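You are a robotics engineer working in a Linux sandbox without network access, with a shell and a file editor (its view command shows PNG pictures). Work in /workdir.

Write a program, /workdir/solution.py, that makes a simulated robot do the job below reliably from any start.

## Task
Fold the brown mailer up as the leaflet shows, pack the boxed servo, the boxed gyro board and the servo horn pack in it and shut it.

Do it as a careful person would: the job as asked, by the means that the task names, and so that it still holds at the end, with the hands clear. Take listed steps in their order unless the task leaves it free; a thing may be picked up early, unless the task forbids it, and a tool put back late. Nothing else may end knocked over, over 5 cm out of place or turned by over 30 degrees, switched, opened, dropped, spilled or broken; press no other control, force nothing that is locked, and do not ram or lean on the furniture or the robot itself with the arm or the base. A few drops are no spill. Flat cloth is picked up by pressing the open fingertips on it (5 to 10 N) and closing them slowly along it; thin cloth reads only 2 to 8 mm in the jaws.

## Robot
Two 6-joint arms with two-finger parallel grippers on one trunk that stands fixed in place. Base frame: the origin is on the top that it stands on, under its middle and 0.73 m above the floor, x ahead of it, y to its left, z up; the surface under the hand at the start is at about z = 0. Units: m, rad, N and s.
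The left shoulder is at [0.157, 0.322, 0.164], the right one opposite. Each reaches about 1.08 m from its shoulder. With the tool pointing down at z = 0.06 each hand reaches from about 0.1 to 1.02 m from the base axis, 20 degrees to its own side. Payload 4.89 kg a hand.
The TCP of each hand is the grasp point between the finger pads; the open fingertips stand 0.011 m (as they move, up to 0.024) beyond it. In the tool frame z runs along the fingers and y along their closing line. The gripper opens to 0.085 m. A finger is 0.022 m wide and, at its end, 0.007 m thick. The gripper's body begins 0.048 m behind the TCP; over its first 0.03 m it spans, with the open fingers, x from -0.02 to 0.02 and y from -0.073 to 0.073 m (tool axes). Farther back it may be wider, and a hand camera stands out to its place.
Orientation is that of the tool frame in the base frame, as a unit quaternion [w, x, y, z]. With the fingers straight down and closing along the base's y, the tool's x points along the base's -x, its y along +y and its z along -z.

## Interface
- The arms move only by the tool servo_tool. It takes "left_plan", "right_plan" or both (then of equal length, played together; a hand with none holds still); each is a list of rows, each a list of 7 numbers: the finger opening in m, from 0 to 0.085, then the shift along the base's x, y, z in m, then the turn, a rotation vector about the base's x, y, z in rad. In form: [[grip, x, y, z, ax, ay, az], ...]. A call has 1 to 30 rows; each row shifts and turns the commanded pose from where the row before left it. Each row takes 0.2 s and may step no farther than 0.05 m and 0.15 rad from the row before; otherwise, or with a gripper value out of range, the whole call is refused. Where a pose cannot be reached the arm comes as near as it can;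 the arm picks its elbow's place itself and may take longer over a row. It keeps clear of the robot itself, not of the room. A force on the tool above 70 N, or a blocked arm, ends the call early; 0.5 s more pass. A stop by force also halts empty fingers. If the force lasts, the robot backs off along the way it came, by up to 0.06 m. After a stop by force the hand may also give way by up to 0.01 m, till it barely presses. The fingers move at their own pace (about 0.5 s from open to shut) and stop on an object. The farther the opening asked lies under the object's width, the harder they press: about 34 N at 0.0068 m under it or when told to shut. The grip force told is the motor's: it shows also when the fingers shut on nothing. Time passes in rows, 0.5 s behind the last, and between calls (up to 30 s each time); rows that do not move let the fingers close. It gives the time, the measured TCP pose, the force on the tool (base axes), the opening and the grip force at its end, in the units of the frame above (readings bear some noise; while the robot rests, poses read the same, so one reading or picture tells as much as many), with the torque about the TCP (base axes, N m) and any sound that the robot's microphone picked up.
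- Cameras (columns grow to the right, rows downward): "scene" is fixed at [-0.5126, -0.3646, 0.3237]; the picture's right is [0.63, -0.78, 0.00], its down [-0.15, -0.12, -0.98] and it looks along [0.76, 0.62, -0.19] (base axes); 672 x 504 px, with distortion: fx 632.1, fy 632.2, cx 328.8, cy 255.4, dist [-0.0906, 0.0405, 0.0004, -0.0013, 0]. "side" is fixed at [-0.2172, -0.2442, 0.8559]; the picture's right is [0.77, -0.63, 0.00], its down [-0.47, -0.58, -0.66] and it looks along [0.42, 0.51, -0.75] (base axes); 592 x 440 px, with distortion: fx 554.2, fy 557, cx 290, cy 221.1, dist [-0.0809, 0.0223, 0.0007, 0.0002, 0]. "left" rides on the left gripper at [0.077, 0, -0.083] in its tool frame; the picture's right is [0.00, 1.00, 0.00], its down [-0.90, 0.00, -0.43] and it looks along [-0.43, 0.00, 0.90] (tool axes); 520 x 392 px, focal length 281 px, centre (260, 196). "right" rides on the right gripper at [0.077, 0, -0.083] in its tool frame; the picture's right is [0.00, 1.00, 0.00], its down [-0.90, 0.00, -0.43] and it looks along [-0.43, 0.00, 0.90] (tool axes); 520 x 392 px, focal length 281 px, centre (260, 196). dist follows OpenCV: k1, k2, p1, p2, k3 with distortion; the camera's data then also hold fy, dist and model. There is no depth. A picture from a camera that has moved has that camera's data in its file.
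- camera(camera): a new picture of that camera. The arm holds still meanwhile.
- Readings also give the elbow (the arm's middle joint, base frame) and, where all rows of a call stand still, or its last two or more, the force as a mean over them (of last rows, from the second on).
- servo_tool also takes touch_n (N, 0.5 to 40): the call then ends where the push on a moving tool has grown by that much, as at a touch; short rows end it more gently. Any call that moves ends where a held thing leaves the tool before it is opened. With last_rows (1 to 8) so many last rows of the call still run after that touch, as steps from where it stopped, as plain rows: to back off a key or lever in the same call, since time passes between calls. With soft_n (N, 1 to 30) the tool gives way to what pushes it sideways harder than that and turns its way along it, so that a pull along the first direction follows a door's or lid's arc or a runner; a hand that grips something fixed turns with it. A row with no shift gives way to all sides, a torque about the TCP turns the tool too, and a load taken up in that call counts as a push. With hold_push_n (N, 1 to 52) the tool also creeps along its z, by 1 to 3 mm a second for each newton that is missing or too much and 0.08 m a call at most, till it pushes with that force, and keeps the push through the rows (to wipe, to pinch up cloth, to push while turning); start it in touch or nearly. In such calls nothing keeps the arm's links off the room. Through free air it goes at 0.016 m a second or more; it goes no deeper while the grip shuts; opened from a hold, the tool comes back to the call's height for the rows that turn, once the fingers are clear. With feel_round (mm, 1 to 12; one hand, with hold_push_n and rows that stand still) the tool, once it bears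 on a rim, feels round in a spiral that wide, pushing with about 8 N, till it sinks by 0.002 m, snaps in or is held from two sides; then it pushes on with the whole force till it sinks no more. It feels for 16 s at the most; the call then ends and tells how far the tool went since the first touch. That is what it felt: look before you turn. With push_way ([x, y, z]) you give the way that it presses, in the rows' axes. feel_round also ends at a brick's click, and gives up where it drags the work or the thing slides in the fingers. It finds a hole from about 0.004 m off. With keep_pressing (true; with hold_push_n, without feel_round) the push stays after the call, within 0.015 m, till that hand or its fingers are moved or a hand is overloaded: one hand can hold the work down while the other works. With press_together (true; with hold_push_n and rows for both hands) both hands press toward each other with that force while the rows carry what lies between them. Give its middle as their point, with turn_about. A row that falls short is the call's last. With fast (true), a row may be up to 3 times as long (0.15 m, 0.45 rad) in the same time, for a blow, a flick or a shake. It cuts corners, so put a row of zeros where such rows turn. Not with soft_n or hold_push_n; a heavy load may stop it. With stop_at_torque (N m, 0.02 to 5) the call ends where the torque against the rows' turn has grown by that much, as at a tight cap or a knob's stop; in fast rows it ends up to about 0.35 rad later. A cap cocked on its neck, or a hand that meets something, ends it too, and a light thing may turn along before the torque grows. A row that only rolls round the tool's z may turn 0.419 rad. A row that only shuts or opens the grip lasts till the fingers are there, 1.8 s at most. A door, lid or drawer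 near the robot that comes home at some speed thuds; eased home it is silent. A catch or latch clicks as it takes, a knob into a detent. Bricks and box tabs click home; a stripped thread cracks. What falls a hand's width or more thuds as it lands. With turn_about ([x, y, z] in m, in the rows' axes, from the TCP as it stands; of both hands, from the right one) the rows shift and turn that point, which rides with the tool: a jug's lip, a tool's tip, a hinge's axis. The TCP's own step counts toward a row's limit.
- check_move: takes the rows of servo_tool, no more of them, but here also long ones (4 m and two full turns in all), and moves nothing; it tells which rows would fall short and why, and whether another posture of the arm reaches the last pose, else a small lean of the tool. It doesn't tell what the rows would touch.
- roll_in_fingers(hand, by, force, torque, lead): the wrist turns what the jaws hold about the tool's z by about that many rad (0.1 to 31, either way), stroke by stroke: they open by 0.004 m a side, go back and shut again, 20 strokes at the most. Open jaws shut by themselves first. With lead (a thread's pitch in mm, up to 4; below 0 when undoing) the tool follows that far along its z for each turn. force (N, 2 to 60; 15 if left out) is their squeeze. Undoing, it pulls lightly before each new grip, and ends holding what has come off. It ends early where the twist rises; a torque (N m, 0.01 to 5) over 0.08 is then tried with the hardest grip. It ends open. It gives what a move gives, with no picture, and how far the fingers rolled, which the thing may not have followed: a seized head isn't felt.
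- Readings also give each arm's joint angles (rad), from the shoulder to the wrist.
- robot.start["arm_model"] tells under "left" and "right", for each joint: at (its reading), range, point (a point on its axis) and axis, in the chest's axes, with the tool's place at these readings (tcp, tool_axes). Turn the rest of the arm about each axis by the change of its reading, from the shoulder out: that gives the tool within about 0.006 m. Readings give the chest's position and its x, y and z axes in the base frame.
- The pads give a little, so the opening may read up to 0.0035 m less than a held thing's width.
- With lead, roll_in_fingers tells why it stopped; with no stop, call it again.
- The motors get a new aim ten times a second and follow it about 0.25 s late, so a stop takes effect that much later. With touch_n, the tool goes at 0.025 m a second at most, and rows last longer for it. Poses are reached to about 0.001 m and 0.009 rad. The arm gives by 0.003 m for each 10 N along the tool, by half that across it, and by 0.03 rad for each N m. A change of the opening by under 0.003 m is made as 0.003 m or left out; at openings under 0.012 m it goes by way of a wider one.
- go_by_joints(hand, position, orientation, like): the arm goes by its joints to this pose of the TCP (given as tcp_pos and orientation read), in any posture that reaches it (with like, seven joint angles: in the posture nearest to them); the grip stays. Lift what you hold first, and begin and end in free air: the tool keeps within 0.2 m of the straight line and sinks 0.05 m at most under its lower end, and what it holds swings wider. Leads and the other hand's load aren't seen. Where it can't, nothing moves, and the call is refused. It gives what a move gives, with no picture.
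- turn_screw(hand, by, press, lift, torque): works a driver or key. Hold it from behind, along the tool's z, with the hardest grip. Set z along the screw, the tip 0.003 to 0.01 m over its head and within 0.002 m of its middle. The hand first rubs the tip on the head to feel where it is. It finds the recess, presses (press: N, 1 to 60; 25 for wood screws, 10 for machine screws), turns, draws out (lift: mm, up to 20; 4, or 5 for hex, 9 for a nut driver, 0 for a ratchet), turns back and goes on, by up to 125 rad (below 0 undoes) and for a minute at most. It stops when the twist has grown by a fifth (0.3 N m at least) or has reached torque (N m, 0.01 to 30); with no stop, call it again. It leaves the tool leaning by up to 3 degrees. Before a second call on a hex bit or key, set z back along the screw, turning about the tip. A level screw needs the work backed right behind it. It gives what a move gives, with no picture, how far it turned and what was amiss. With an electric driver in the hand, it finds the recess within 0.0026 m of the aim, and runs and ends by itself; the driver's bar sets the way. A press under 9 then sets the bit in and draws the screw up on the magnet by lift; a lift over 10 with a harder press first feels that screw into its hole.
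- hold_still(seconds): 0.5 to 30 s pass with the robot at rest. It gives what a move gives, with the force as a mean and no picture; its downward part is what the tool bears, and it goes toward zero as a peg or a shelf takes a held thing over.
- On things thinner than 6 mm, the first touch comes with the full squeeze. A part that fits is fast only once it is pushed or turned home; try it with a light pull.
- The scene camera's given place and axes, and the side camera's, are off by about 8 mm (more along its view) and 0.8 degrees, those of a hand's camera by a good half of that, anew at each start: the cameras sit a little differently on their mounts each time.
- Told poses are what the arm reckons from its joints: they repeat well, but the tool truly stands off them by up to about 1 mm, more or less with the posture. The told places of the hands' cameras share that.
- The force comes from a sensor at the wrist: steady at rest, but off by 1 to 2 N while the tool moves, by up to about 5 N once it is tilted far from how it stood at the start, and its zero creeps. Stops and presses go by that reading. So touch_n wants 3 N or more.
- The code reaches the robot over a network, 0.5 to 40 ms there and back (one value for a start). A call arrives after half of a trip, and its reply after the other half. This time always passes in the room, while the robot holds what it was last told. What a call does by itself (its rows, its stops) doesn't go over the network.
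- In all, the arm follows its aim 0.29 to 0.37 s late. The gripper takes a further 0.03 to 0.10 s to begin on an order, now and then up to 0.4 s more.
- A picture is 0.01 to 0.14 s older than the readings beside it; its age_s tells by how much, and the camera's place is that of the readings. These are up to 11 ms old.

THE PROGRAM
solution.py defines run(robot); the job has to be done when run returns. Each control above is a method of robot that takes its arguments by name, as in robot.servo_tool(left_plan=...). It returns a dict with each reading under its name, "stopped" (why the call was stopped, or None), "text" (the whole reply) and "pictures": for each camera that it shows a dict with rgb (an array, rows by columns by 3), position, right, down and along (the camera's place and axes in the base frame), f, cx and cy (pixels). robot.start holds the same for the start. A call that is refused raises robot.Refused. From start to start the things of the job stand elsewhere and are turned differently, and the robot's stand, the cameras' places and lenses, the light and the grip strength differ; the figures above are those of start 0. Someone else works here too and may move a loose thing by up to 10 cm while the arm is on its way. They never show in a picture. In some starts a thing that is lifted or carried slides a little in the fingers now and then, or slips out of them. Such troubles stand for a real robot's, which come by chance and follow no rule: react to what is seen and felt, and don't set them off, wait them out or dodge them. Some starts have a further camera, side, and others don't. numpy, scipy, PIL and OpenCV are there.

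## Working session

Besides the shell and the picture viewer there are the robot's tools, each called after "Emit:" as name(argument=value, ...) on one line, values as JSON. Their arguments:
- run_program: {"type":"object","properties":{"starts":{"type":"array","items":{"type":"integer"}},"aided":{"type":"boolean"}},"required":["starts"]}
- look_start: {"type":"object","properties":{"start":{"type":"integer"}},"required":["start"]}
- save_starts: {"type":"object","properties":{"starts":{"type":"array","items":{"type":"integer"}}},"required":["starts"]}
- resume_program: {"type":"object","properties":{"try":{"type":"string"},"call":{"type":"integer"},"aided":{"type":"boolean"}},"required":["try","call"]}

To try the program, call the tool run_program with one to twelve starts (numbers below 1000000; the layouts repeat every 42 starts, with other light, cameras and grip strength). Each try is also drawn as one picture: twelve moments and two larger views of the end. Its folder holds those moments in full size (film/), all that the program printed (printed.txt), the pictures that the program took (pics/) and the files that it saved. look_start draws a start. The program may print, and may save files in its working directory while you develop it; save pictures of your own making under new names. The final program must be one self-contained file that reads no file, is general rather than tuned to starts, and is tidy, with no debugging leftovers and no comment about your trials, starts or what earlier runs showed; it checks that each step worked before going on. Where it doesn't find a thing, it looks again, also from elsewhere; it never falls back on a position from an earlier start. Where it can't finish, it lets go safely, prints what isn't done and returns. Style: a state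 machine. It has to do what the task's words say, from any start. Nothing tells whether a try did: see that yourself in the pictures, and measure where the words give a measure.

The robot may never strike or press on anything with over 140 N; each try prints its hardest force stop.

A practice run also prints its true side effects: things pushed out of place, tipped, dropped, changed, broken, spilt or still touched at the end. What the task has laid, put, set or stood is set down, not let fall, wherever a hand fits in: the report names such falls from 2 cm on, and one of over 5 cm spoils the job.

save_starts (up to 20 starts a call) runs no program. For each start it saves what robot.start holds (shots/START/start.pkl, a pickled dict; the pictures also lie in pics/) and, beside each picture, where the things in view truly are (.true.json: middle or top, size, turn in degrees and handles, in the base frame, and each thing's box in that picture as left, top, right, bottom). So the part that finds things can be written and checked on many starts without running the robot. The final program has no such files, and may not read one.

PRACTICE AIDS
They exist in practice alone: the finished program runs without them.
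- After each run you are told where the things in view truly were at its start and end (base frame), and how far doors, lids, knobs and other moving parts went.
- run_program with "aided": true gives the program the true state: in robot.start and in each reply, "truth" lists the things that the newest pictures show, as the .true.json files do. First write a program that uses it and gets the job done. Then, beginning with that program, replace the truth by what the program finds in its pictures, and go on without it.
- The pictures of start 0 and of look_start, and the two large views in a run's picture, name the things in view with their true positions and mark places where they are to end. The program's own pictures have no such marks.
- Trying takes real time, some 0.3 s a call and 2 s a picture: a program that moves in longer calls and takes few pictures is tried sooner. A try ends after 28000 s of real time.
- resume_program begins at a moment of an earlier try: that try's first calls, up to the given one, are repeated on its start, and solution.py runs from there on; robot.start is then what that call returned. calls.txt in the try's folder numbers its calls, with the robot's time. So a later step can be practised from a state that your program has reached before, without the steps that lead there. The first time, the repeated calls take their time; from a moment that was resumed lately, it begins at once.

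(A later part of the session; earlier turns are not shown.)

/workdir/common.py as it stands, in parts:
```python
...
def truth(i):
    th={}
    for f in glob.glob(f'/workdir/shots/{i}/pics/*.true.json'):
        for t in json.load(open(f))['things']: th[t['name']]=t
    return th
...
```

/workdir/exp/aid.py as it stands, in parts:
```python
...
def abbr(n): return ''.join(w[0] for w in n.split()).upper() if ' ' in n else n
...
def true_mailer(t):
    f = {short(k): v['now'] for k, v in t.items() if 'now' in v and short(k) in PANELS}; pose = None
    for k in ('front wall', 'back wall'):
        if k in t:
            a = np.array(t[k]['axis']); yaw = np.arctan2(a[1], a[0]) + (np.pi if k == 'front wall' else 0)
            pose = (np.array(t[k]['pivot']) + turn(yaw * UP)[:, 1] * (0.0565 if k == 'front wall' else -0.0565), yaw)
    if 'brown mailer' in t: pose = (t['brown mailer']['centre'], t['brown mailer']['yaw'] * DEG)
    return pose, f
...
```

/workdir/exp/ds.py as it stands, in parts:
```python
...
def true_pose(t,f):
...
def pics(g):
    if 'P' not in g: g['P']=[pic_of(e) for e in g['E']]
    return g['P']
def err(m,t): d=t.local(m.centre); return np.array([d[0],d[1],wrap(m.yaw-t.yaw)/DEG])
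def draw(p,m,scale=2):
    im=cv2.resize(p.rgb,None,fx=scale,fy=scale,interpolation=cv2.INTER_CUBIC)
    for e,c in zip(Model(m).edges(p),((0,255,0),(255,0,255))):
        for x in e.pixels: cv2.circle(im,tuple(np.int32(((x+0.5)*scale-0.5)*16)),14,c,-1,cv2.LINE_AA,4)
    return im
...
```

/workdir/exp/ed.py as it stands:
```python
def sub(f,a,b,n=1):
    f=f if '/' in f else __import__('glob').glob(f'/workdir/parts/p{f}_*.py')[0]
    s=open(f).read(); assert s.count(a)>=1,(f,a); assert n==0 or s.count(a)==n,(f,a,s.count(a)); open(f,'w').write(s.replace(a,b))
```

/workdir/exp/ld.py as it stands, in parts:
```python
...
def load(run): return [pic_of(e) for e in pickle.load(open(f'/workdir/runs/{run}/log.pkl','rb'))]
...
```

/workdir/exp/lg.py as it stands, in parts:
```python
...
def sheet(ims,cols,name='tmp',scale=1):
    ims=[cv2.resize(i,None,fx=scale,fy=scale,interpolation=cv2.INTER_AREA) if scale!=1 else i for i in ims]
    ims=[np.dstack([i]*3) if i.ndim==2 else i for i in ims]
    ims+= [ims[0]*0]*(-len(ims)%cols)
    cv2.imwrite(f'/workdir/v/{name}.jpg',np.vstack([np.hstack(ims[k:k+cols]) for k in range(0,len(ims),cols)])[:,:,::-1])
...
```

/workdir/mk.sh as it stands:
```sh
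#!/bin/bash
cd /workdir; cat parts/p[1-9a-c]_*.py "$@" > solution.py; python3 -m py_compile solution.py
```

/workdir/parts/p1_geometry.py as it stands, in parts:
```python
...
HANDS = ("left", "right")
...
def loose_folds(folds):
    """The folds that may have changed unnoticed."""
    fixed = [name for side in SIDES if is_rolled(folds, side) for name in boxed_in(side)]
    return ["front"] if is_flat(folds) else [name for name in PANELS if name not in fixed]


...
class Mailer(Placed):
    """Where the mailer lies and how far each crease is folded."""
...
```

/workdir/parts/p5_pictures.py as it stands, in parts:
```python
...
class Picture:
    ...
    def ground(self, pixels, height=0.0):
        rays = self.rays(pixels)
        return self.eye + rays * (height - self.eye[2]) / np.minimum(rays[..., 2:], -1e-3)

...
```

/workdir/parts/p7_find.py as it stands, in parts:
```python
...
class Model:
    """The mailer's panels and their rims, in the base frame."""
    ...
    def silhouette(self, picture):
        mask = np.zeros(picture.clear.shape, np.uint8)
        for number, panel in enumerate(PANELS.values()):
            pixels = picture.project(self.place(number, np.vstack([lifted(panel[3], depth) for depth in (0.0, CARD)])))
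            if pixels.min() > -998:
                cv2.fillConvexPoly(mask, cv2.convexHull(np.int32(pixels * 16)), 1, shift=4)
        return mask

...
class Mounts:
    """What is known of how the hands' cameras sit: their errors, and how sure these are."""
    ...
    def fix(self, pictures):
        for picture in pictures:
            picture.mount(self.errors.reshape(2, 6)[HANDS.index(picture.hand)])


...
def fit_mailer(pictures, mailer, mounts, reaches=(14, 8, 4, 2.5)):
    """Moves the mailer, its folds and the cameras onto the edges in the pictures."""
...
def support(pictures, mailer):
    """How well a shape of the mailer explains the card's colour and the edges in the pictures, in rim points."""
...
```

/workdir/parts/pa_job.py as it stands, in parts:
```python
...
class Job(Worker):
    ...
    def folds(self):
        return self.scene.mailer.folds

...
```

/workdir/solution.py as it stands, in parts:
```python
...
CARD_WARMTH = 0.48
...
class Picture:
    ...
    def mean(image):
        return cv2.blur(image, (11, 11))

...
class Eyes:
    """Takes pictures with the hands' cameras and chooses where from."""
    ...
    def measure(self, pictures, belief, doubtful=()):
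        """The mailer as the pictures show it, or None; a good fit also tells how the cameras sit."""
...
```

View /workdir/v/tmp.jpg

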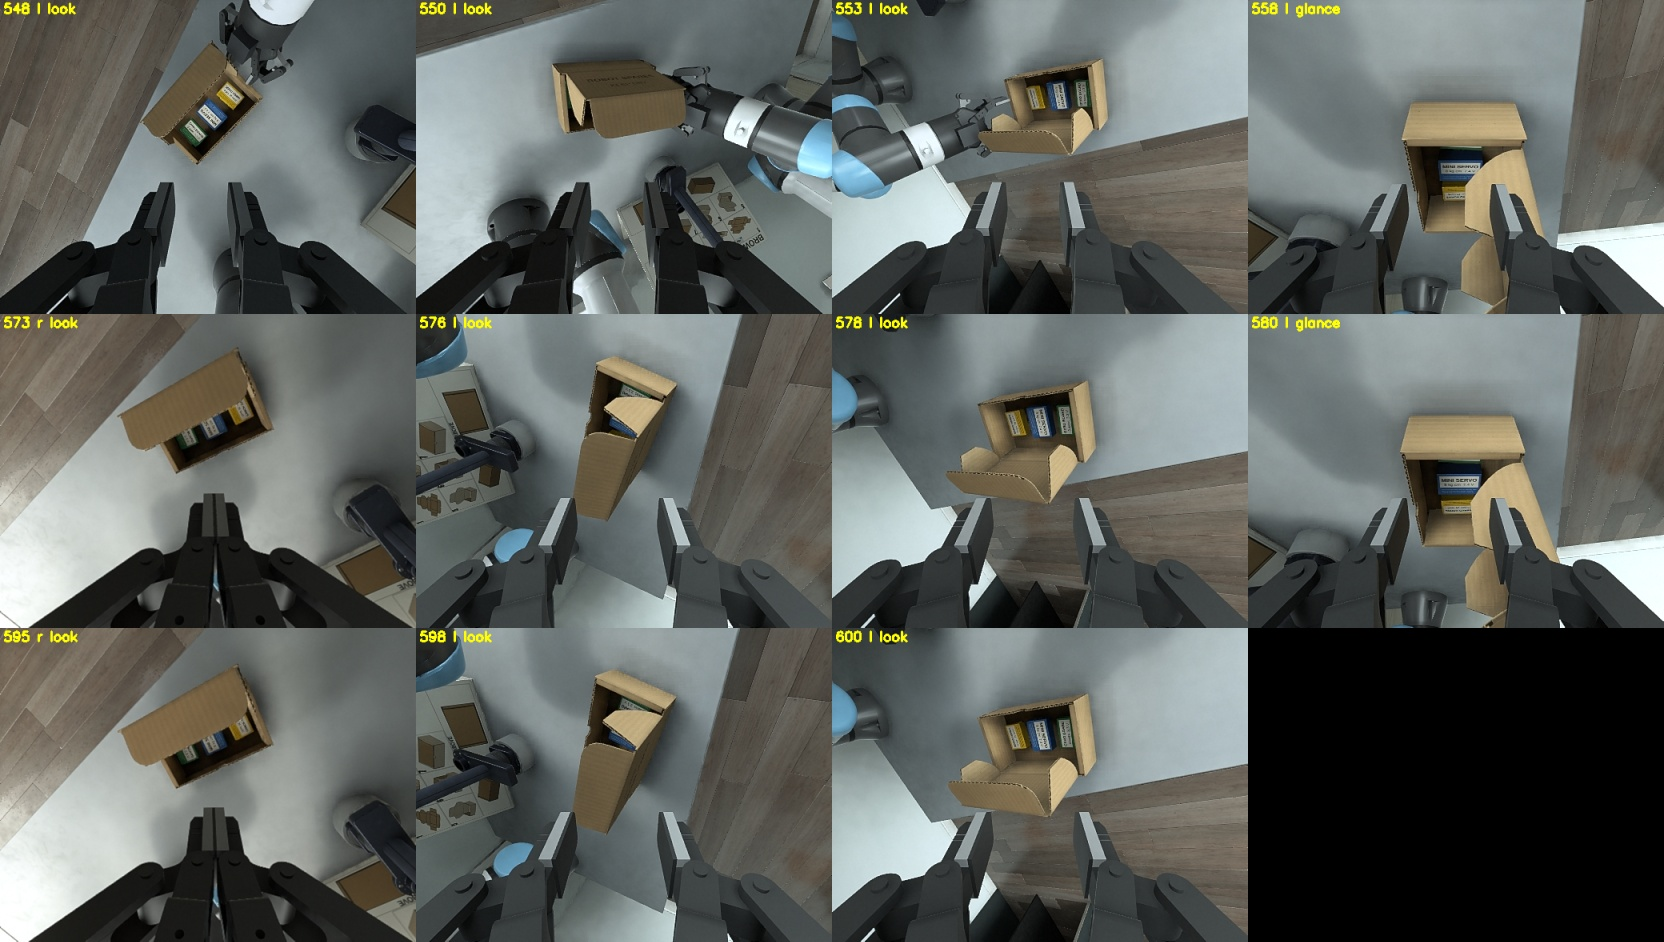

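```bash
cd /workdir && cut -c1-190 runs/057_start38/printed.txt | head -48; echo; cut -c1-190 runs/057_start26/printed.txt | tail -22
```

```text
== #0 t=0 cpu=0 16:43:42 search
    survey (0.144,0.154,270.0) err -1.8,0.1,-0.4  
    table [-0.05 -0.92  0.67  0.53] obstacles 6304 [ 0.4  -0.4   0.    0.75  0.49  0.27] {' pack': (4, 4), 'board': (1, -1), 'servo': (1, -1)}
== #29 t=47 cpu=35 16:47:03 place_blank
    parked servo (0.280,-0.480,142.7) #40
    push left [146. 185.] -> [ 31. 223.]
    predicted (0.138,0.183,293.6) station (0.200,0.160,345.0)
    look 0.97/240 (0.135,0.193,291.0) err -0.5,0.8,-0.0  
== #50 t=136 cpu=84 16:52:09 place_blank
    push right [-104.  226.] -> [-157.  117.]
    predicted (0.097,0.151,313.5) station (0.200,0.160,345.0)
    look 0.95/228 (0.093,0.147,307.0) err -0.7,0.6,-0.1  
== #60 t=168 cpu=93 16:53:20 place_blank
    push left [172. -64.] -> [191.  55.]
    predicted (0.131,0.166,331.5) station (0.200,0.160,345.0)
    look 0.95/256 (0.135,0.177,328.0) err -0.8,1.5,-0.4  
== #71 t=208 cpu=98 16:54:14 place_blank
    push left [-136.  -88.] -> [ -23. -122.]
    predicted (0.198,0.155,351.6) station (0.200,0.160,345.0)
    look 0.96/239 (0.190,0.154,349.0) err -0.2,1.4,-0.4  
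== #82 t=254 cpu=117 16:55:47 raise_front
    fit r0 hold 3 room 14 #89
    look 0.94/698 (0.191,0.157,347.0) err -0.1,1.4,0.0  
== #108 t=352 cpu=125 16:57:39 raise_back
    carried to (0.160,0.040,315.0) #116
    fit l1 hold 1 room 14 #123
    look 0.89/611 (0.157,0.038,317.0) err -2.0,-0.7,-0.1  back=44(45) front=84(90)
== #140 t=458 cpu=136 16:59:37 raise_back
    fit l0 hold 1 room 14 #140
    look 0.91/575 (0.157,0.038,317.0) err -1.7,-0.1,-0.0  back=71(71) front=84(90)
== #155 t=516 cpu=141 17:00:43 press_back
    glance (0.156,0.039,317.0) err -0.3,-0.1,-0.0  back=70(71) front=84(90)
  the mailer is not where it was
== #160 t=540 cpu=145 17:01:08 recover
    look 0.92/676 (0.156,0.039,317.0) err -1.2,-0.2,0.3  back=70(71)
== #166 t=556 cpu=165 17:02:10 press_back
    carried to (0.240,0.040,330.0) #173
    fit l0 hold 1 room 14 #179
    look 0.92/586 (0.242,0.039,330.0) err -1.8,1.0,0.3  back=93(93) front=68(90) RBE=-31(-20)
== #192 t=664 cpu=177 17:04:58 fold_ear right back
    glance (0.243,0.039,330.0) err -2.6,0.5,0.3  
  the mailer is not held
== #199 t=688 cpu=178 17:05:17 recover
    look 0.91/713 (0.273,0.068,326.0) err 0.6,0.6,0.1  back=88(88) RBE=-31(-20)
== #209 t=716 cpu=198 17:06:22 fold_ear right back
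  the mailer is not held
== #212 t=747 cpu=205 17:06:52 recover
    look 0.92/681 (0.265,0.056,326.0) err 0.6,0.7,0.5  back=84(84) LBE=-31(-25) RBE=-31(-23)

    fit l0 hold 0 room 11 #426
    #444 t=1416.1 ['heard: click, click']
    look 0.95/512 (0.240,-0.039,255.0) err 0.2,0.5,0.1  back=89(90)
== #457 t=1445 cpu=292 17:23:01 pack servo horn pack
    fit r0 hold None room 14 #459
    look 0.92/627 (0.240,-0.039,255.0) err 0.3,1.4,0.1  back=89(90)
== #482 t=1518 cpu=297 17:23:54 pack boxed gyro board
    fit r0 hold None room 11 #482
    #489 t=1541.0 ['heard: thud', 'stopped in row 30 (right hand): the held thing left the tool; the commanded pose is now the measured one']
  the boxed gyro board has slipped out
== #489 t=1541 cpu=298 17:24:09 recover
    look 0.94/692 (0.240,-0.039,255.0) err 0.7,0.9,0.1  back=89(90)
== #496 t=1558 cpu=304 17:24:26 pack boxed gyro board
  the boxed gyro board cannot be moved
== #496 t=1558 cpu=304 17:24:26 recover
    look 0.92/660 (0.240,-0.039,255.0) err 0.4,2.1,-0.1  back=89(90)
== #504 t=1583 cpu=309 17:24:44 pack boxed gyro board
  the boxed gyro board cannot be moved
== #504 t=1583 cpu=309 17:24:44 recover
    look 0.97/657 (0.240,-0.039,255.0) err 0.7,1.5,-0.1  back=89(90)
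== #512 t=1607 cpu=313 17:25:02 The mailer is not finished: dev stop: troubles. Packed so far: servo horn pack.
calls 513 t 1614.1 cpu 313
```

```bash
cd /workdir && cut -c1-170 runs/057_start5/printed.txt | head -90; sed -n 1,40p exp/ds.py
```

```text
== #0 t=0 cpu=0 16:42:56 search
    survey (0.306,-0.417,89.0) err -0.9,1.1,-0.1  
    table [-0.05 -0.88  0.42  0.8 ] obstacles 1 [ 9.  9.  9. -9. -9. -9.] {' pack': (1, 0), 'board': (1, 0), 'servo': (2, -1)}
== #28 t=44 cpu=35 16:46:05 place_blank
    parked  pack (0.240,0.480,249.6) #42
    parked board (0.360,0.440,225.7) #55
    push right [-235.  -42.] -> [-128.   11.]
    predicted (0.270,-0.307,85.0) station (0.240,-0.200,75.0)
    look 0.94/193 (0.277,-0.309,90.0) err 0.8,-1.1,-0.5  
== #66 t=193 cpu=163 16:56:57 place_blank
    push left [-224.  -32.] -> [-116.   20.]
    predicted (0.242,-0.198,85.7) station (0.240,-0.200,75.0)
    look 0.94/246 (0.250,-0.198,94.0) err -1.0,2.0,0.1  
== #78 t=228 cpu=166 16:57:38 raise_front
    fit l1 hold 3 room 14 #83
    look 0.97/742 (0.247,-0.198,93.0) err -2.7,0.4,-0.4  
== #101 t=306 cpu=173 16:58:59 raise_back
    glance (0.247,-0.198,93.0) err -2.7,0.4,-0.4  
    carried to (0.280,-0.200,0.0) #108
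    glance (0.283,-0.200,0.0) err -3.0,0.0,0.0  
    fit l0 hold 4 room 11 #116
    poor fit 0.68/660 of 3 pictures
    poor fit 0.68/660 of 3 pictures
    look 0.68/660 (0.283,-0.201,359.0) err -0.6,-1.4,0.0  back=44(45)
== #133 t=438 cpu=230 17:02:38 raise_back
    fit l0 hold 4 room 9 #133
    poor fit 0.63/547 of 3 pictures
    poor fit 0.63/551 of 3 pictures
    look 0.63/551 (0.284,-0.201,359.0) err 0.1,0.8,0.1  back=71(72)
== #147 t=514 cpu=257 17:05:54 press_back
    fit l0 hold 4 room 12 #147
    poor fit 0.68/571 of 3 pictures
    poor fit 0.68/569 of 3 pictures
    look 0.68/569 (0.285,-0.201,359.0) err -1.2,0.9,0.2  back=88(89)
== #164 t=597 cpu=289 17:08:44 fold_ear right back
    carried to (0.280,-0.160,15.0) #174
    fit l2 hold 2 room 7 #180
    poor fit 0.69/606 of 3 pictures
    poor fit 0.67/611 of 3 pictures
    look 0.67/611 (0.279,-0.160,15.0) err -1.4,-0.8,-0.1  back=78(78)
== #193 t=714 cpu=335 17:12:57 fold_ear right front
    fit l0 hold 2 room 7 #193
    look 0.73/608 (0.279,-0.160,15.0) err -1.3,-0.9,-0.1  back=78(79)
== #206 t=784 cpu=340 17:14:44 fold_ear left back
    carried to (0.320,-0.160,285.0) #216
    fit l0 hold 2 room 14 #222
    look 0.79/688 (0.321,-0.161,285.0) err 0.3,-0.7,-0.1  back=79(78)
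== #237 t=906 cpu=387 17:18:05 fold_ear left front
    fit l0 hold 2 room 14 #237
    look 0.79/699 (0.321,-0.161,285.0) err 0.4,-0.8,-0.2  back=79(79)
== #250 t=948 cpu=391 17:19:07 lift_side right
    fit r0 hold 0 room 9 #257
    look 0.90/641 (0.320,-0.161,285.0) err 0.3,-0.8,-0.3  back=78(78)
== #274 t=1026 cpu=396 17:20:37 right_back right
    fit r0 hold 0 room 14 #274
    look 0.90/555 (0.320,-0.161,285.0) err 0.7,-0.8,-0.3  back=86(86)
== #287 t=1061 cpu=399 17:21:27 roll_side right
    fit r0 hold 0 room 8 #287
    #298 t=1090.0 ['heard: click, click']
    look 0.95/545 (0.320,-0.161,285.0) err 0.5,-0.8,-0.2  back=88(89)
== #311 t=1121 cpu=403 17:22:50 lift_side left
    fit l0 hold 0 room 8 #319
    look 0.88/586 (0.319,-0.162,285.0) err 0.2,-0.3,-0.6  back=88(89)
== #336 t=1201 cpu=406 17:24:20 roll_side left
    fit l0 hold 0 room 8 #336
    #347 t=1227.6 ['heard: click, click']
    look 0.81/489 (0.319,-0.162,285.0) err 0.1,-0.2,-0.6  back=89(90) LI=91(67)
== #360 t=1254 cpu=410 17:25:36 roll_side left
    fit l0 hold 0 room 8 #360
    look 0.84/440 (0.319,-0.162,285.0) err 0.2,-0.6,-0.6  back=90(90) LI=93(67)
== #395 t=1321 cpu=414 17:26:59 roll_side left
    fit l0 hold 0 room 8 #395
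    look 0.86/426 (0.319,-0.162,285.0) err 0.3,-0.6,-0.6  back=90(90) LI=94(67)
== #430 t=1387 cpu=418 17:28:18 roll_side left
    fit l0 hold 0 room 8 #430
    look 0.87/439 (0.319,-0.162,285.0) err 0.7,-0.6,-0.5  back=90(90) LI=94(67)
== #465 t=1455 cpu=422 17:29:38 roll_side left
    fit l0 hold 0 room 8 #465
    look 0.86/418 (0.319,-0.162,285.0) err 0.4,-0.5,-0.6  back=90(90) LI=95(67)
== #500 t=1522 cpu=426 17:30:57 The mailer is not finished: the step 'roll_side left' does not work. Packed so far: nothing.
calls 504 t 1538.5 cpu 426
"""Groups of logged pictures with the truth."""
import sys; sys.path[:0]=['/workdir','/workdir/exp']
from lg import *
def true_pose(t,f):
    pose,_=true_mailer(t)
    if pose is None: return None
    pts=[(np.zeros(3),t['brown mailer']['centre'])] if 'brown mailer' in t else []
    fr=panel_frames(f)
    for k,v in t.items():
        n=short(k)
        if n in ('front','back','left outer','right outer'): pts.append((np.array([*PANELS[n][1],0]),v['pivot']))
        elif n in ('left top','right top','left inner','right inner','lid','flap') and all(abs(f.get(a,0))<1 for a in lineage(n)): pts.append((np.array([*PANELS[n][1],0]),v['pivot']))
    def res(x): P=Placed(x[:2],x[2]); return np.concatenate([(P.world(a)-b)[:2]/0.0003 for a,b in pts]+[[wrap(x[2]-pose[1])/(0.3*DEG)]])
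    x=least_squares(res,[*pose[0][:2],pose[1]],x_scale=0.01).x
    return x[:2],x[2]
def groups(run):
    G=[]; f={}
    for e in entries(run):
        if G and (e['tag']=='extra' or (e['tag'] in('survey','look','calib') and G[-1]['tag']==e['tag'] and G[-1]['state']==e['state'] and e['n']-G[-1]['E'][-1]['n']<5)): G[-1]['E'].append(e)
        else: G.append(dict(tag=e['tag'],state=e['state'],E=[e],n=e['n']))
    greys=[e['greys'] for g in G for e in g['E'] if e['greys']][0]
    for g in G:
        t={}
        for e in g['E']: t.update(e['truth']); e['greys']=e['greys'] or greys; e['mounts']={h:np.zeros(6) for h in HANDS}
        seen=true_mailer(t)[1]; f=f|seen; p=true_pose(t,f); g['true']=p and Mailer(*p,f); g['seen']=seen; g['things']=t
    for k in range(len(G)-2,-1,-1):   # folds unseen in a look: take them from the next glance
        g=G[k]
        if g['true'] and g['tag']=='look' and G[k+1]['tag']=='glance':
            g['true'].folds.update({n:v for n,v in G[k+1]['seen'].items() if n not in g['seen']})
    return [g for g in G if g['true']]
def pics(g):
    if 'P' not in g: g['P']=[pic_of(e) for e in g['E']]
    return g['P']
def err(m,t): d=t.local(m.centre); return np.array([d[0],d[1],wrap(m.yaw-t.yaw)/DEG])
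def draw(p,m,scale=2):
    im=cv2.resize(p.rgb,None,fx=scale,fy=scale,interpolation=cv2.INTER_CUBIC)
    for e,c in zip(Model(m).edges(p),((0,255,0),(255,0,255))):
        for x in e.pixels: cv2.circle(im,tuple(np.int32(((x+0.5)*scale-0.5)*16)),14,c,-1,cv2.LINE_AA,4)
    return im
RUNS=['053_start0','053_start6','053_start23','047_start0','047_start23']
```

```bash
cd /workdir && cat > exp/rm.py <<'E'
"""Replays logged looks."""
import sys,os; sys.path[:0]=['/workdir','/workdir/exp']
from ds import *
def looks(run,tags=('look',)):
    d=glob.glob(f'/workdir/runs/{run}')[0]; states=sorted(int(f[-8:-4]) for f in glob.glob(d+'/state_*.pkl')); out=[]; f={}
    for path in sorted(glob.glob(d+'/log_*.pkl')):
        G=[]
        for e in pickle.load(open(path,'rb')):
            if G and e['tag']==G[-1]['tag'] and e['tag'] in('look','survey'): G[-1]['E'].append(e)
            else: G.append(dict(tag=e['tag'],state=e['state'],E=[e],n=e['n'],run=run))
        for g in G:
            t={}
            for e in g['E']: t.update(e['truth'])
            g['seen']=true_mailer(t)[1]; f=f|g['seen']; p=true_pose(t,f); g['true']=p and Mailer(*p,f); g['things']=t
            g['st']=f"{d}/state_{max(s for s in states if s<g['n']):04d}.pkl"
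            b=g['E'][0]['belief']; g['belief']=b and Mailer(*b)
            if g['tag'] in tags: out.append(g)
    return out
def mounts_of(g): return Mounts(*pickle.load(open(g['st'],'rb'))['mounts'])
def doubtful_of(g):
    n,*a=g['state']; f=g['belief'].folds
    return {'recover':lambda:loose_folds(f),'raise_front':lambda:['front'],'raise_back':lambda:['back'],'press_back':lambda:['back','left back ear','right back ear'],
      'fold_ear':lambda:['back',f'{a[0]} {a[1]} ear'],'lift_side':lambda:[a[0]+' outer']+[x for x in loose_folds(f) if x=='back'],'right_back':lambda:['back'],
      'roll_side':lambda:[a[0]+' outer','back'],'fold_wing':lambda:[a[0]+' wing'],'bend_flap':lambda:['flap'],'shut_lid':lambda:['lid']}.get(n,lambda:[])()
def diffs(m,g,tol=5): return ' '.join(f'{abbr(k)}={v:.0f}({m.folds[k]:.0f})' for k,v in sorted(g['seen'].items()) if abs(v-m.folds[k])>tol)
if __name__=='__main__':
    G=looks(sys.argv[1]); ims=[]
    for n in map(int,sys.argv[2:]):
        g=min(G,key=lambda g:abs(g['n']-n)); P=pics(g); mo=mounts_of(g); mo.fix(P)
        F=fit_mailer(P,g['true'] or g['belief'],mo); print(g['n'],g['state'],'from truth',f'{F.agreement:.2f}/{F.count}',g['true'] and err(F.mailer,g['true']).round(1),diffs(F.mailer,g),round(support(P,F.mailer)))
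        ims+=[draw(p,F.mailer,1.2) for p in P[:3]]
        ims+=[cv2.resize(np.uint8(np.clip(p.card*160+40,0,255)*(0.5+0.5*p.clear)),None,fx=1.2,fy=1.2) for p in P[:3]]
    sheet(ims,3)
E
OMP_NUM_THREADS=1 python3 exp/rm.py 057_start5 140;  cp v/tmp.jpg v/a.jpg; OMP_NUM_THREADS=1 python3 exp/rm.py 057_start23 248
```

```text
143 ('raise_back',) from truth 0.64/546 [ 0.2  0.4 -0.4]  1458
248 ('recover',) from truth 0.78/817 [-0.1  0.2 -0. ]  1908
```

View /workdir/v/a.jpg

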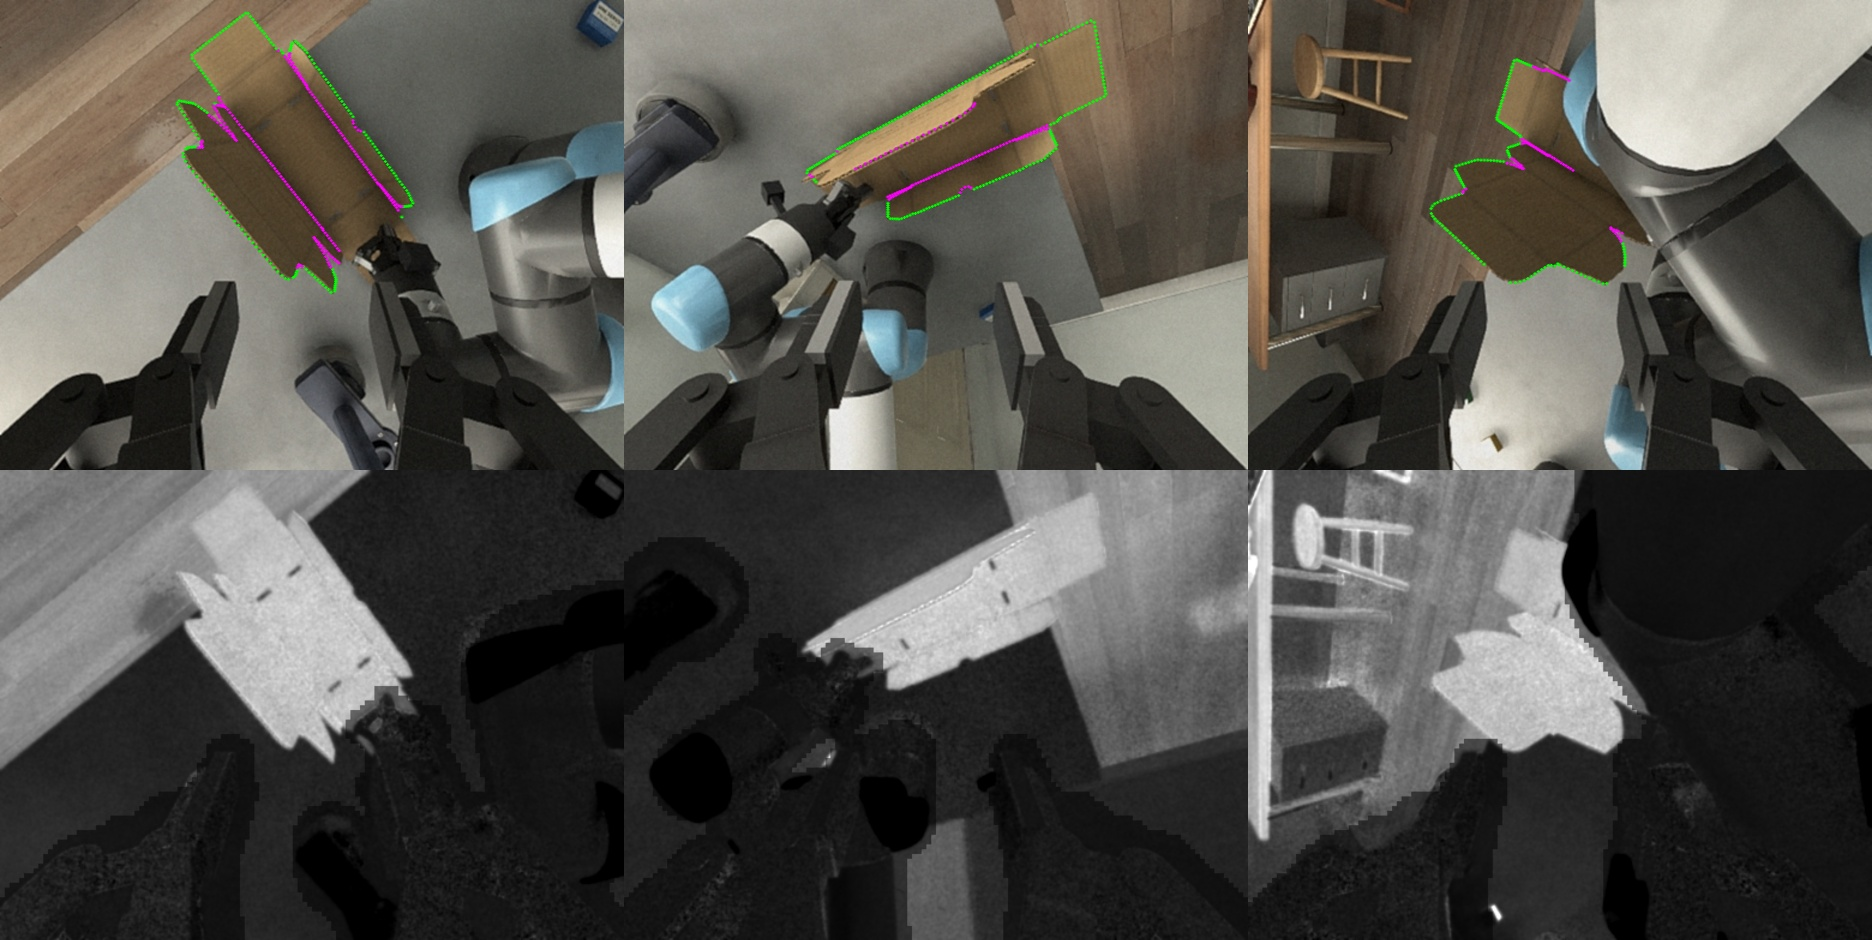

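View /workdir/v/tmp.jpg

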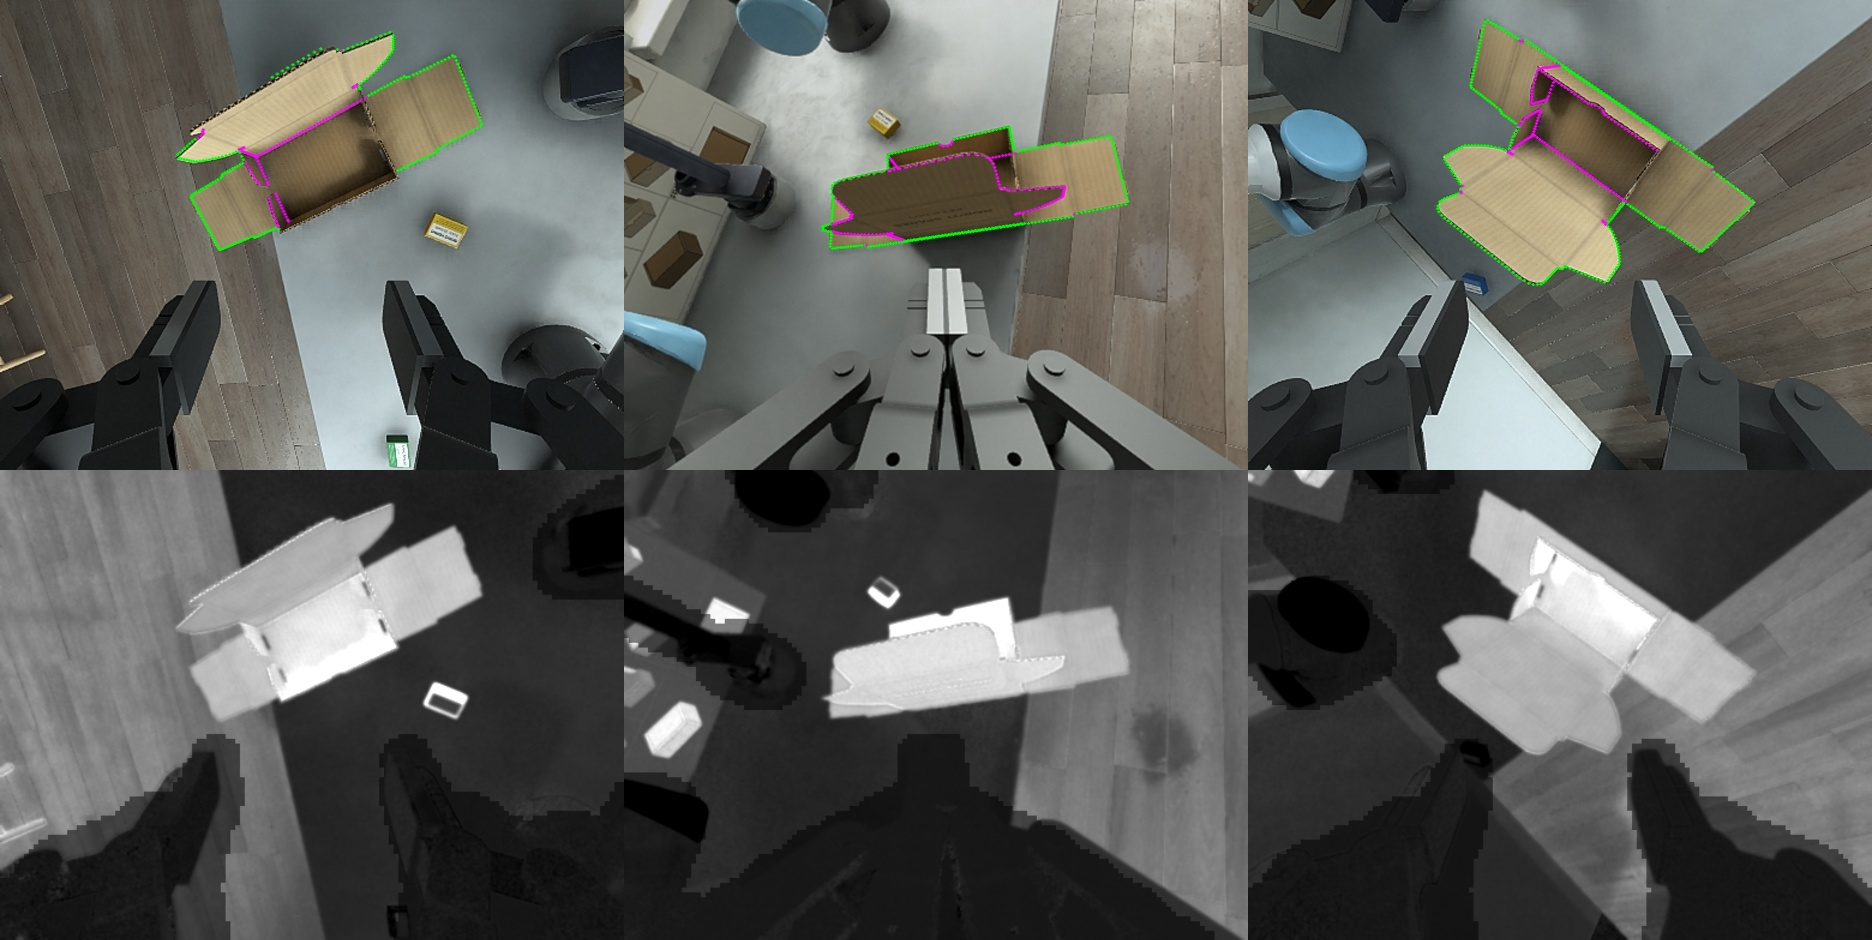

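```bash
cd /workdir && cat > exp/col.py <<'E'
from rm import *
for run in sorted(glob.glob('/workdir/runs/057_*'))+['/workdir/runs/053_start0','/workdir/runs/053_start6']:
    run=run.split('/')[-1]; S={k:[] for k in('card','floor','table')}
    try: G=[g for g in looks(run) if g['true']][::4]
    except Exception as e: print(run,e); continue
    for g in G:
        sc=pickle.load(open(g['st'],'rb'))['scene']
        if not sc: continue
        lo,hi=sc[0]
        for p in pics(g):
            sil=Model(g['true']).silhouette(p); gr=p.ground(p.pixels); out=cv2.dilate(sil,np.ones((15,15)))==0; c=p.clear>0
            on=(gr[...,0]>0.1)&(gr[...,0]<min(hi[0],0.38)-0.02)&(abs(gr[...,1])<0.35)
            fl=((gr[...,0]>hi[0]+0.02)&(gr[...,0]<hi[0]+0.3) if hi[0]<0.6 else (gr[...,0]<-0.12)&(gr[...,0]>-0.4))&(abs(gr[...,1])<0.5)
            for k,m in(('card',cv2.erode(sil,np.ones((7,7)))>0),('floor',fl&out),('table',on&out)):
                S[k].append((p.hand,np.column_stack([p.warm[m&c],p.green[m&c]])[::7]))
    for h in HANDS:
        o=f'{run:12} {h[0]}'
        for k,v in S.items():
            v=[a for hh,a in v if hh==h]
            if v and sum(map(len,v))>50:
                v=np.vstack(v); q=np.percentile(v,[10,50,90],axis=0); o+=f' | {k} w {q[0,0]:.2f} {q[1,0]:.2f} {q[2,0]:.2f} g {q[0,1]:.3f} {q[1,1]:.3f} {q[2,1]:.3f}'
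        print(o)
E
cd exp && OMP_NUM_THREADS=1 python3 col.py
```

```text
057_start1   l | card w 0.44 0.46 0.49 g 0.036 0.048 0.060 | floor w 0.21 0.27 0.32 g -0.019 -0.001 0.016 | table w -0.02 -0.01 0.01 g -0.007 0.000 0.009
057_start1   r | card w 0.46 0.48 0.50 g 0.036 0.046 0.054 | floor w 0.19 0.22 0.25 g -0.019 -0.008 0.003 | table w -0.01 0.00 0.01 g -0.008 -0.002 0.006
057_start12  l | card w 0.41 0.48 0.56 g 0.042 0.056 0.067 | floor w 0.15 0.20 0.24 g -0.024 -0.012 0.000 | table w -0.06 -0.02 0.05 g -0.007 0.001 0.012
057_start12  r | card w 0.42 0.49 0.60 g 0.034 0.053 0.074 | floor w -0.04 0.20 0.27 g -0.031 -0.008 0.017 | table w -0.05 -0.02 0.06 g -0.010 0.000 0.012
057_start17  l | card w 0.44 0.50 0.57 g 0.024 0.044 0.063 | floor w 0.21 0.28 0.33 g -0.036 -0.019 0.003 | table w -0.02 -0.00 0.06 g -0.011 0.004 0.017
057_start17  r | card w 0.37 0.40 0.48 g 0.041 0.057 0.069 | floor w 0.04 0.21 0.26 g -0.026 -0.011 0.013 | table w -0.08 -0.07 0.02 g -0.005 0.001 0.017
057_start23  l | card w 0.42 0.47 0.58 g 0.038 0.049 0.064 | floor w 0.18 0.24 0.28 g -0.019 -0.011 -0.001 | table w -0.02 0.01 0.03 g -0.004 0.001 0.013
057_start23  r | card w 0.41 0.54 0.73 g 0.033 0.048 0.071 | floor w 0.20 0.26 0.30 g -0.023 -0.015 -0.007 | table w -0.01 0.02 0.04 g -0.009 -0.004 0.004
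057_start26  l | card w 0.44 0.47 0.55 g 0.039 0.049 0.063 | floor w 0.20 0.26 0.31 g -0.019 -0.010 -0.002 | table w -0.02 0.00 0.02 g -0.004 0.000 0.007
057_start26  r | card w 0.45 0.47 0.54 g 0.039 0.052 0.061 | floor w 0.13 0.24 0.30 g -0.024 -0.008 0.008 | table w -0.02 0.00 0.02 g -0.005 0.001 0.009
057_start33  l | card w 0.46 0.50 0.56 g 0.033 0.047 0.062 | floor w 0.18 0.23 0.29 g -0.011 -0.003 0.004 | table w -0.01 0.01 0.04 g -0.008 -0.003 0.003
057_start33  r | card w 0.45 0.52 0.63 g 0.034 0.050 0.064 | floor w 0.17 0.22 0.27 g -0.009 -0.002 0.005 | table w -0.01 0.00 0.03 g -0.005 -0.001 0.004
057_start38  l | card w 0.45 0.49 0.61 g 0.038 0.049 0.066 | floor w 0.15 0.25 0.34 g -0.033 -0.019 -0.008 | table w -0.00 0.01 0.03 g -0.009 0.002 0.016
057_start38  r | card w 0.46 0.48 0.51 g 0.047 0.056 0.065 | floor w 0.20 0.27 0.33 g -0.021 -0.007 0.008 | table w -0.01 0.00 0.02 g -0.004 0.005 0.012
057_start5   l | card w 0.42 0.46 0.52 g 0.037 0.053 0.068 | floor w 0.22 0.28 0.33 g -0.020 -0.007 0.005 | table w -0.04 -0.02 0.01 g -0.008 -0.001 0.009
057_start5   r | card w 0.03 0.50 0.55 g 0.016 0.052 0.063 | floor w 0.24 0.30 0.35 g -0.016 -0.007 0.002 | table w -0.00 0.01 0.04 g -0.006 -0.002 0.009
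053_start0   l | card w 0.39 0.47 0.52 g 0.048 0.059 0.069 | floor w 0.21 0.25 0.30 g -0.018 -0.010 -0.001 | table w -0.02 -0.01 0.02 g -0.001 0.006 0.014
053_start0   r | card w 0.44 0.48 0.55 g 0.038 0.048 0.058 | floor w 0.23 0.28 0.32 g -0.017 -0.008 0.001 | table w -0.03 0.00 0.02 g -0.003 0.002 0.010
053_start6   l | card w 0.43 0.47 0.59 g 0.039 0.049 0.059 | floor w 0.22 0.25 0.29 g -0.021 -0.013 -0.005 | table w -0.05 -0.02 0.03 g -0.005 0.001 0.010
053_start6   r | card w 0.38 0.46 0.54 g 0.025 0.045 0.065 | floor w 0.22 0.28 0.33 g -0.031 -0.011 0.008 | table w -0.06 -0.01 0.02 g -0.011 0.000 0.012
```

```bash
cd /workdir && cat > exp/pv.py <<'E'
"""Runs Eyes.measure on all logged looks of some runs."""
import sys,time; from rm import *
import solution as SOL
def one(run):
    out=[]; E=[]; t0=time.process_time()
    for g in looks(run):
        if not g['true']: continue
        P=pics(g)[:3]; ey=Eyes(None); ey.mounts=mounts_of(g); ey.mounts.fix(P); F=[]; mm=SOL.measure_mailer
        def spy(*a): F.append(mm(*a)); return F[-1]
        SOL.measure_mailer=spy; t=time.process_time()
        m=ey.measure(P,g['belief'],loose_folds(g['belief'].folds) if 'all' in sys.argv else doubtful_of(g)); SOL.measure_mailer=mm; g.pop('P')
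        e=err(m,g['true']) if m else np.full(3,99.); d=diffs(m,g,8) if m else ''
        E.append([*np.abs(e),F[-1].agreement,abs(m.folds['back']-g['seen']['back']) if m and 'back' in g['seen'] else 0])
        if d or F[0].agreement<0.75 or np.abs(e).max()>3: out.append(f"  {g['n']} {' '.join(g['state'])} {[round(f.agreement,2) for f in F]} {e.round(1)} {d} {time.process_time()-t:.0f}s")
    E=np.array(E); return f"{run} n={len(E)} mean {E.mean(0).round(2)} max {E.max(0).round(1)} minfit {E[:,3].min():.2f} cpu {time.process_time()-t0:.0f}\n"+'\n'.join(out)
if __name__=='__main__':
    from multiprocessing import Pool
    for o in Pool(2).imap(one,[a for a in sys.argv[1:] if 'start' in a]): print(o,flush=True)
E
python3 - <<'E'
import sys; sys.path.insert(0,'exp')
from ed import sub
sub('5','CARD_WARMTH = 0.48\n','CARD_WARMTH, CARD_GREEN, GREEN_WEIGHT = 0.48, 0.05, 6.0\n')
sub('5','self.card = self.warm / CARD_WARMTH','self.card = (self.warm + GREEN_WEIGHT * self.green) / (CARD_WARMTH + GREEN_WEIGHT * CARD_GREEN)')
E
./mk.sh; cd exp; OMP_NUM_THREADS=1 python3 pv.py 057_start5 057_start23 057_start33 057_start38
```

```text
057_start5 n=19 mean [0.83 0.94 0.28 0.93 0.31] max [3.1 1.5 0.5 1.  0.9] minfit 0.85 cpu 41
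  97 raise_front [0.97] [-3.1  0.4 -0.2]  1s
  355 roll_side left [0.95] [ 0.9 -0.9 -0.5] LI=91(67) 3s
  390 roll_side left [0.9] [ 0.7 -1.2 -0.5] LI=93(67) 3s
  425 roll_side left [0.85] [ 0.8 -1.  -0.5] LI=94(67) 2s
  460 roll_side left [0.96] [ 1.1 -1.2 -0.4] LI=94(67) 2s
  495 roll_side left [0.95] [ 1.1 -1.2 -0.5] LI=95(67) 2s
057_start23 n=28 mean [0.92 0.4  0.14 0.86 1.77] max [3.  1.  0.4 1.  5.2] minfit 0.76 cpu 81
  134 press_back [0.92] [ 0.2 -0.1 -0.1] front=79(90) 3s
  164 fold_ear left back [0.79] [-3.  -0.3  0.2] flap=19(0) 3s
  248 recover [0.81] [-1.5  0.2  0.1] flap=19(2) LBE=90(99) LFE=93(103) 14s
  273 fold_ear left back [0.82] [-2.5 -0.5  0. ] LFE=75(102) RFE=91(115) RW=0(-9) 2s
  288 recover [0.8] [-2.3  0.3  0. ] flap=19(2) LW=0(-11) RFE=91(114) 11s
  315 lift_side left [0.8] [-0.  -0.4 -0. ] LFE=87(75) RFE=91(114) 3s
  327 right_back left [0.8] [-0.1 -0.7 -0.1] LFE=87(75) RFE=91(114) 2s
  352 roll_side left [0.87] [-0.5 -1.  -0.1] RFE=91(114) 3s
  384 lift_side right [0.82] [ 0.3 -0.4  0.4] LW=0(-13) RFE=91(114) 1s
  409 roll_side right [0.76] [-1.   0.7  0. ] LW=0(-13) 3s
  442 pack servo horn pack [0.88] [-1.4 -0.5  0.4] flap=17(2) LW=0(-13) 0s
  462 pack boxed gyro board [0.84] [-0.4  0.   0.4] flap=17(2) LW=0(-13) 0s
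  486 pack boxed servo [0.88] [-0.9 -0.5  0.3] flap=17(2) LW=0(-13) 0s
  573 shut_lid [0.89] [-0.4  0.3 -0.2] flap=69(86) 2s
057_start33 n=21 mean [1.31 0.6  0.14 0.9  0.33] max [2.2 1.6 0.4 1.  1.2] minfit 0.80 cpu 59
  159 press_back [0.87] [ 1.5 -0.3  0.3] front=81(90) 3s
  373 roll_side left [0.88] [ 0.8 -0.2 -0.2] LI=89(67) 3s
  408 roll_side left [0.82] [ 1.1 -0.5 -0.2] LI=94(67) 3s
  443 roll_side left [0.8] [ 1.1 -0.8 -0.4] LI=96(67) 3s
  478 roll_side left [0.83] [ 1.1 -0.5 -0.2] LI=96(67) 3s
  513 roll_side left [0.93] [ 1.  -0.8 -0.2] LI=96(67) 3s
057_start38 n=14 mean [0.77 0.67 0.1  0.94 0.17] max [1.9 1.8 0.4 1.  0.7] minfit 0.88 cpu 74
  188 press_back [0.92] [-1.6  0.8  0. ] front=68(90) RBE=-31(-20) 4s
  205 recover [0.92] [-0.1  0.1 -0. ] RBE=-31(-20) 13s
  217 recover [0.92] [0.1 0.3 0.2] RBE=-31(-23) 11s
```

```bash
cd /workdir && for i in 30 41 3; do echo "--- $i"; cat /tmp/mock_$i.txt | tr '\n' '|' | cut -c1-1800; echo; done; python3 - <<'E'
from common import *
for i in range(42):
    t=truth(i); print(i,[ (n[-5:],[round(a,3) for a in t[n]['centre'][:2]],round(t[n]['yaw'])) for n in ('servo horn pack','boxed gyro board','boxed servo') if n in t and (np.hypot(*t[n]['centre'][:2])<0.16 or min(np.hypot(t[n]['centre'][0]-0.06,abs(t[n]['centre'][1])-0.42),1)<0.2)],[n[-5:] for n in ('servo horn pack','boxed gyro board','boxed servo') if n not in t])
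E
```

```text
--- 30
search|place_blank|  parked servo (0.48,-0.40,346) 14s|raise_front|  [l3 2 (0.20,0.24,329)]|raise_back|  carried (0.24,0.20,330) 5s|  [l2 11 (0.24,0.20,330)]|  [let go for view 0|raise_back|  [l2 13 (0.24,0.20,330)]|  [let go for view 0|press_back|  carried (0.28,0.16,330) 7s|  [l1 14 (0.28,0.16,330)]|fold_ear right back|  parked board (0.52,-0.60,103) 2s|  carried (0.24,0.16,315) 25s|  [r3 7 (0.24,0.16,315)]|fold_ear right front|  [r0 12 (0.24,0.16,315)]|fold_ear left back|  carried (0.40,-0.04,315) 65s|  [r0 7 (0.40,-0.04,315)]|  there is no free way for the right hand|recover|fold_ear left back|  [r0 7 (0.40,-0.04,315)]|  there is no free way for the right hand|recover|fold_ear left back|  [r0 7 (0.40,-0.04,315)]|  there is no free way for the right hand|recover|fold_ear left back|  [r0 7 (0.40,-0.04,315)]|  there is no free way for the right hand|recover|fold_ear left back|  [r0 7 (0.40,-0.04,315)]|  there is no free way for the right hand|recover|The mailer is not finished: the step 'fold_ear left back' does not work. Packed so far: nothing.|

--- 41
search|place_blank|  parked board (0.36,-0.64,60) 1s|  parked servo (0.52,0.48,352) 1s|place_blank|place_blank|raise_front|  [r0 14 (0.20,0.16,335)]|raise_back|  carried (0.24,-0.08,345) 13s|  [l0 9 (0.24,-0.08,345)]|raise_back|  [l0 14 (0.24,-0.08,345)]|press_back|  [l0 14 (0.24,-0.08,345)]|fold_ear right back|  carried (0.24,-0.08,330) 6s|  [r3 14 (0.24,-0.08,330)]|fold_ear right front|  [r0 14 (0.24,-0.08,330)]|fold_ear left back|  carried (0.40,-0.12,330) 19s|  [r4 14 (0.40,-0.12,330)]|  [let go for view 0|fold_ear left front|  [r0 12 (0.40,-0.12,330)]|  [let go for view 0|lift_side right|  carried (0.28,-0.12,315) 14s|  [r0 14 (0.28,-0.12,315)]|roll_side right|  [r0 8 (0.28,-0.12,315)]|lift_side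 left|  carried (0.32,-0.12,315) 10s|  [l0 8 (0.32,-0.12,315)]|roll_side left|  [l1 14 (0.32,-0.12,315)]|pack servo horn pack|  carried (0.36,-0.08,285) 6s|  [l0 14 (0.36,-0.08,285)]|  there is no free way for the right hand|recover|  there is no free way for the right hand|recover|  there is no free way for the right hand|recover|  there is no free way for the right hand|recover|  there is no free way for the right hand|recover|  there is no free way for the right hand|recover|  there is no free way for the right hand|recover|  there is no free way for the right hand|recover|  there is no free way for the right hand|recover|  there is no free way for the right hand|recover|  there is no free way for the right hand|recover|  there is no free way for the right hand|recover|  there is no free way for the right hand|recover|  there is no free way for the right hand|recover|  there is no free way for the right hand|recover|  there is no free way for the right hand|The mailer is not finished: the step 'recover' does not work. Packed so far: nothing.|While clearing off, there is n

--- 3
search|place_blank|  parked  pack (0.52,0.48,7) 7s|  the boxed gyro board cannot be moved|recover|place_blank|  the boxed gyro board cannot be moved|recover|place_blank|  the boxed gyro board cannot be moved|recover|The mailer is not finished: the step 'place_blank' does not work. Packed so far: nothing.|

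0 [('servo', [0.214, 0.443], -48)] []
1 [(' pack', [0.038, -0.155], -166), ('board', [0.109, -0.076], 47)] []
2 [] []
3 [('board', [0.004, -0.085], -3), ('servo', [0.208, 0.425], 121)] []
4 [(' pack', [0.146, -0.286], -131), ('board', [0.008, -0.154], 51)] []
5 [(' pack', [0.035, -0.258], 115)] []
6 [(' pack', [0.103, -0.082], -80), ('servo', [0.23, 0.443], 152)] []
7 [('board', [0.141, -0.032], -126), ('servo', [0.232, 0.433], -74)] []
8 [(' pack', [0.107, -0.088], 3)] []
9 [('board', [0.106, -0.01], 171), ('servo', [0.227, 0.378], 128)] []
10 [('board', [0.136, -0.06], 147)] []
11 [('board', [0.067, -0.098], -41)] []
12 [] []
13 [('servo', [0.206, 0.417], -108)] []
14 [] []
15 [] []
16 [] []
17 [] []
18 [] []
19 [] []
20 [('board', [0.125, -0.029], 72)] []
21 [] []
22 [] []
23 [('board', [0.056, 0.094], 40), ('servo', [0.241, -0.355], -131)] []
24 [] [' pack']
25 [('board', [0.067, -0.081], 113)] []
26 [] []
27 [] []
28 [] []
29 [] [' pack']
30 [] []
31 [('board', [0.221, -0.315], 87)] []
32 [] []
33 [(' pack', [0.022, -0.228], -41), ('board', [0.039, -0.121], 153)] []
34 [('servo', [0.235, 0.434], 17)] []
35 [] []
36 [('servo', [0.194, 0.359], 155)] []
37 [] []
38 [('servo', [0.228, 0.416], -126)] []
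39 [] []
40 [] []
41 [] []
```

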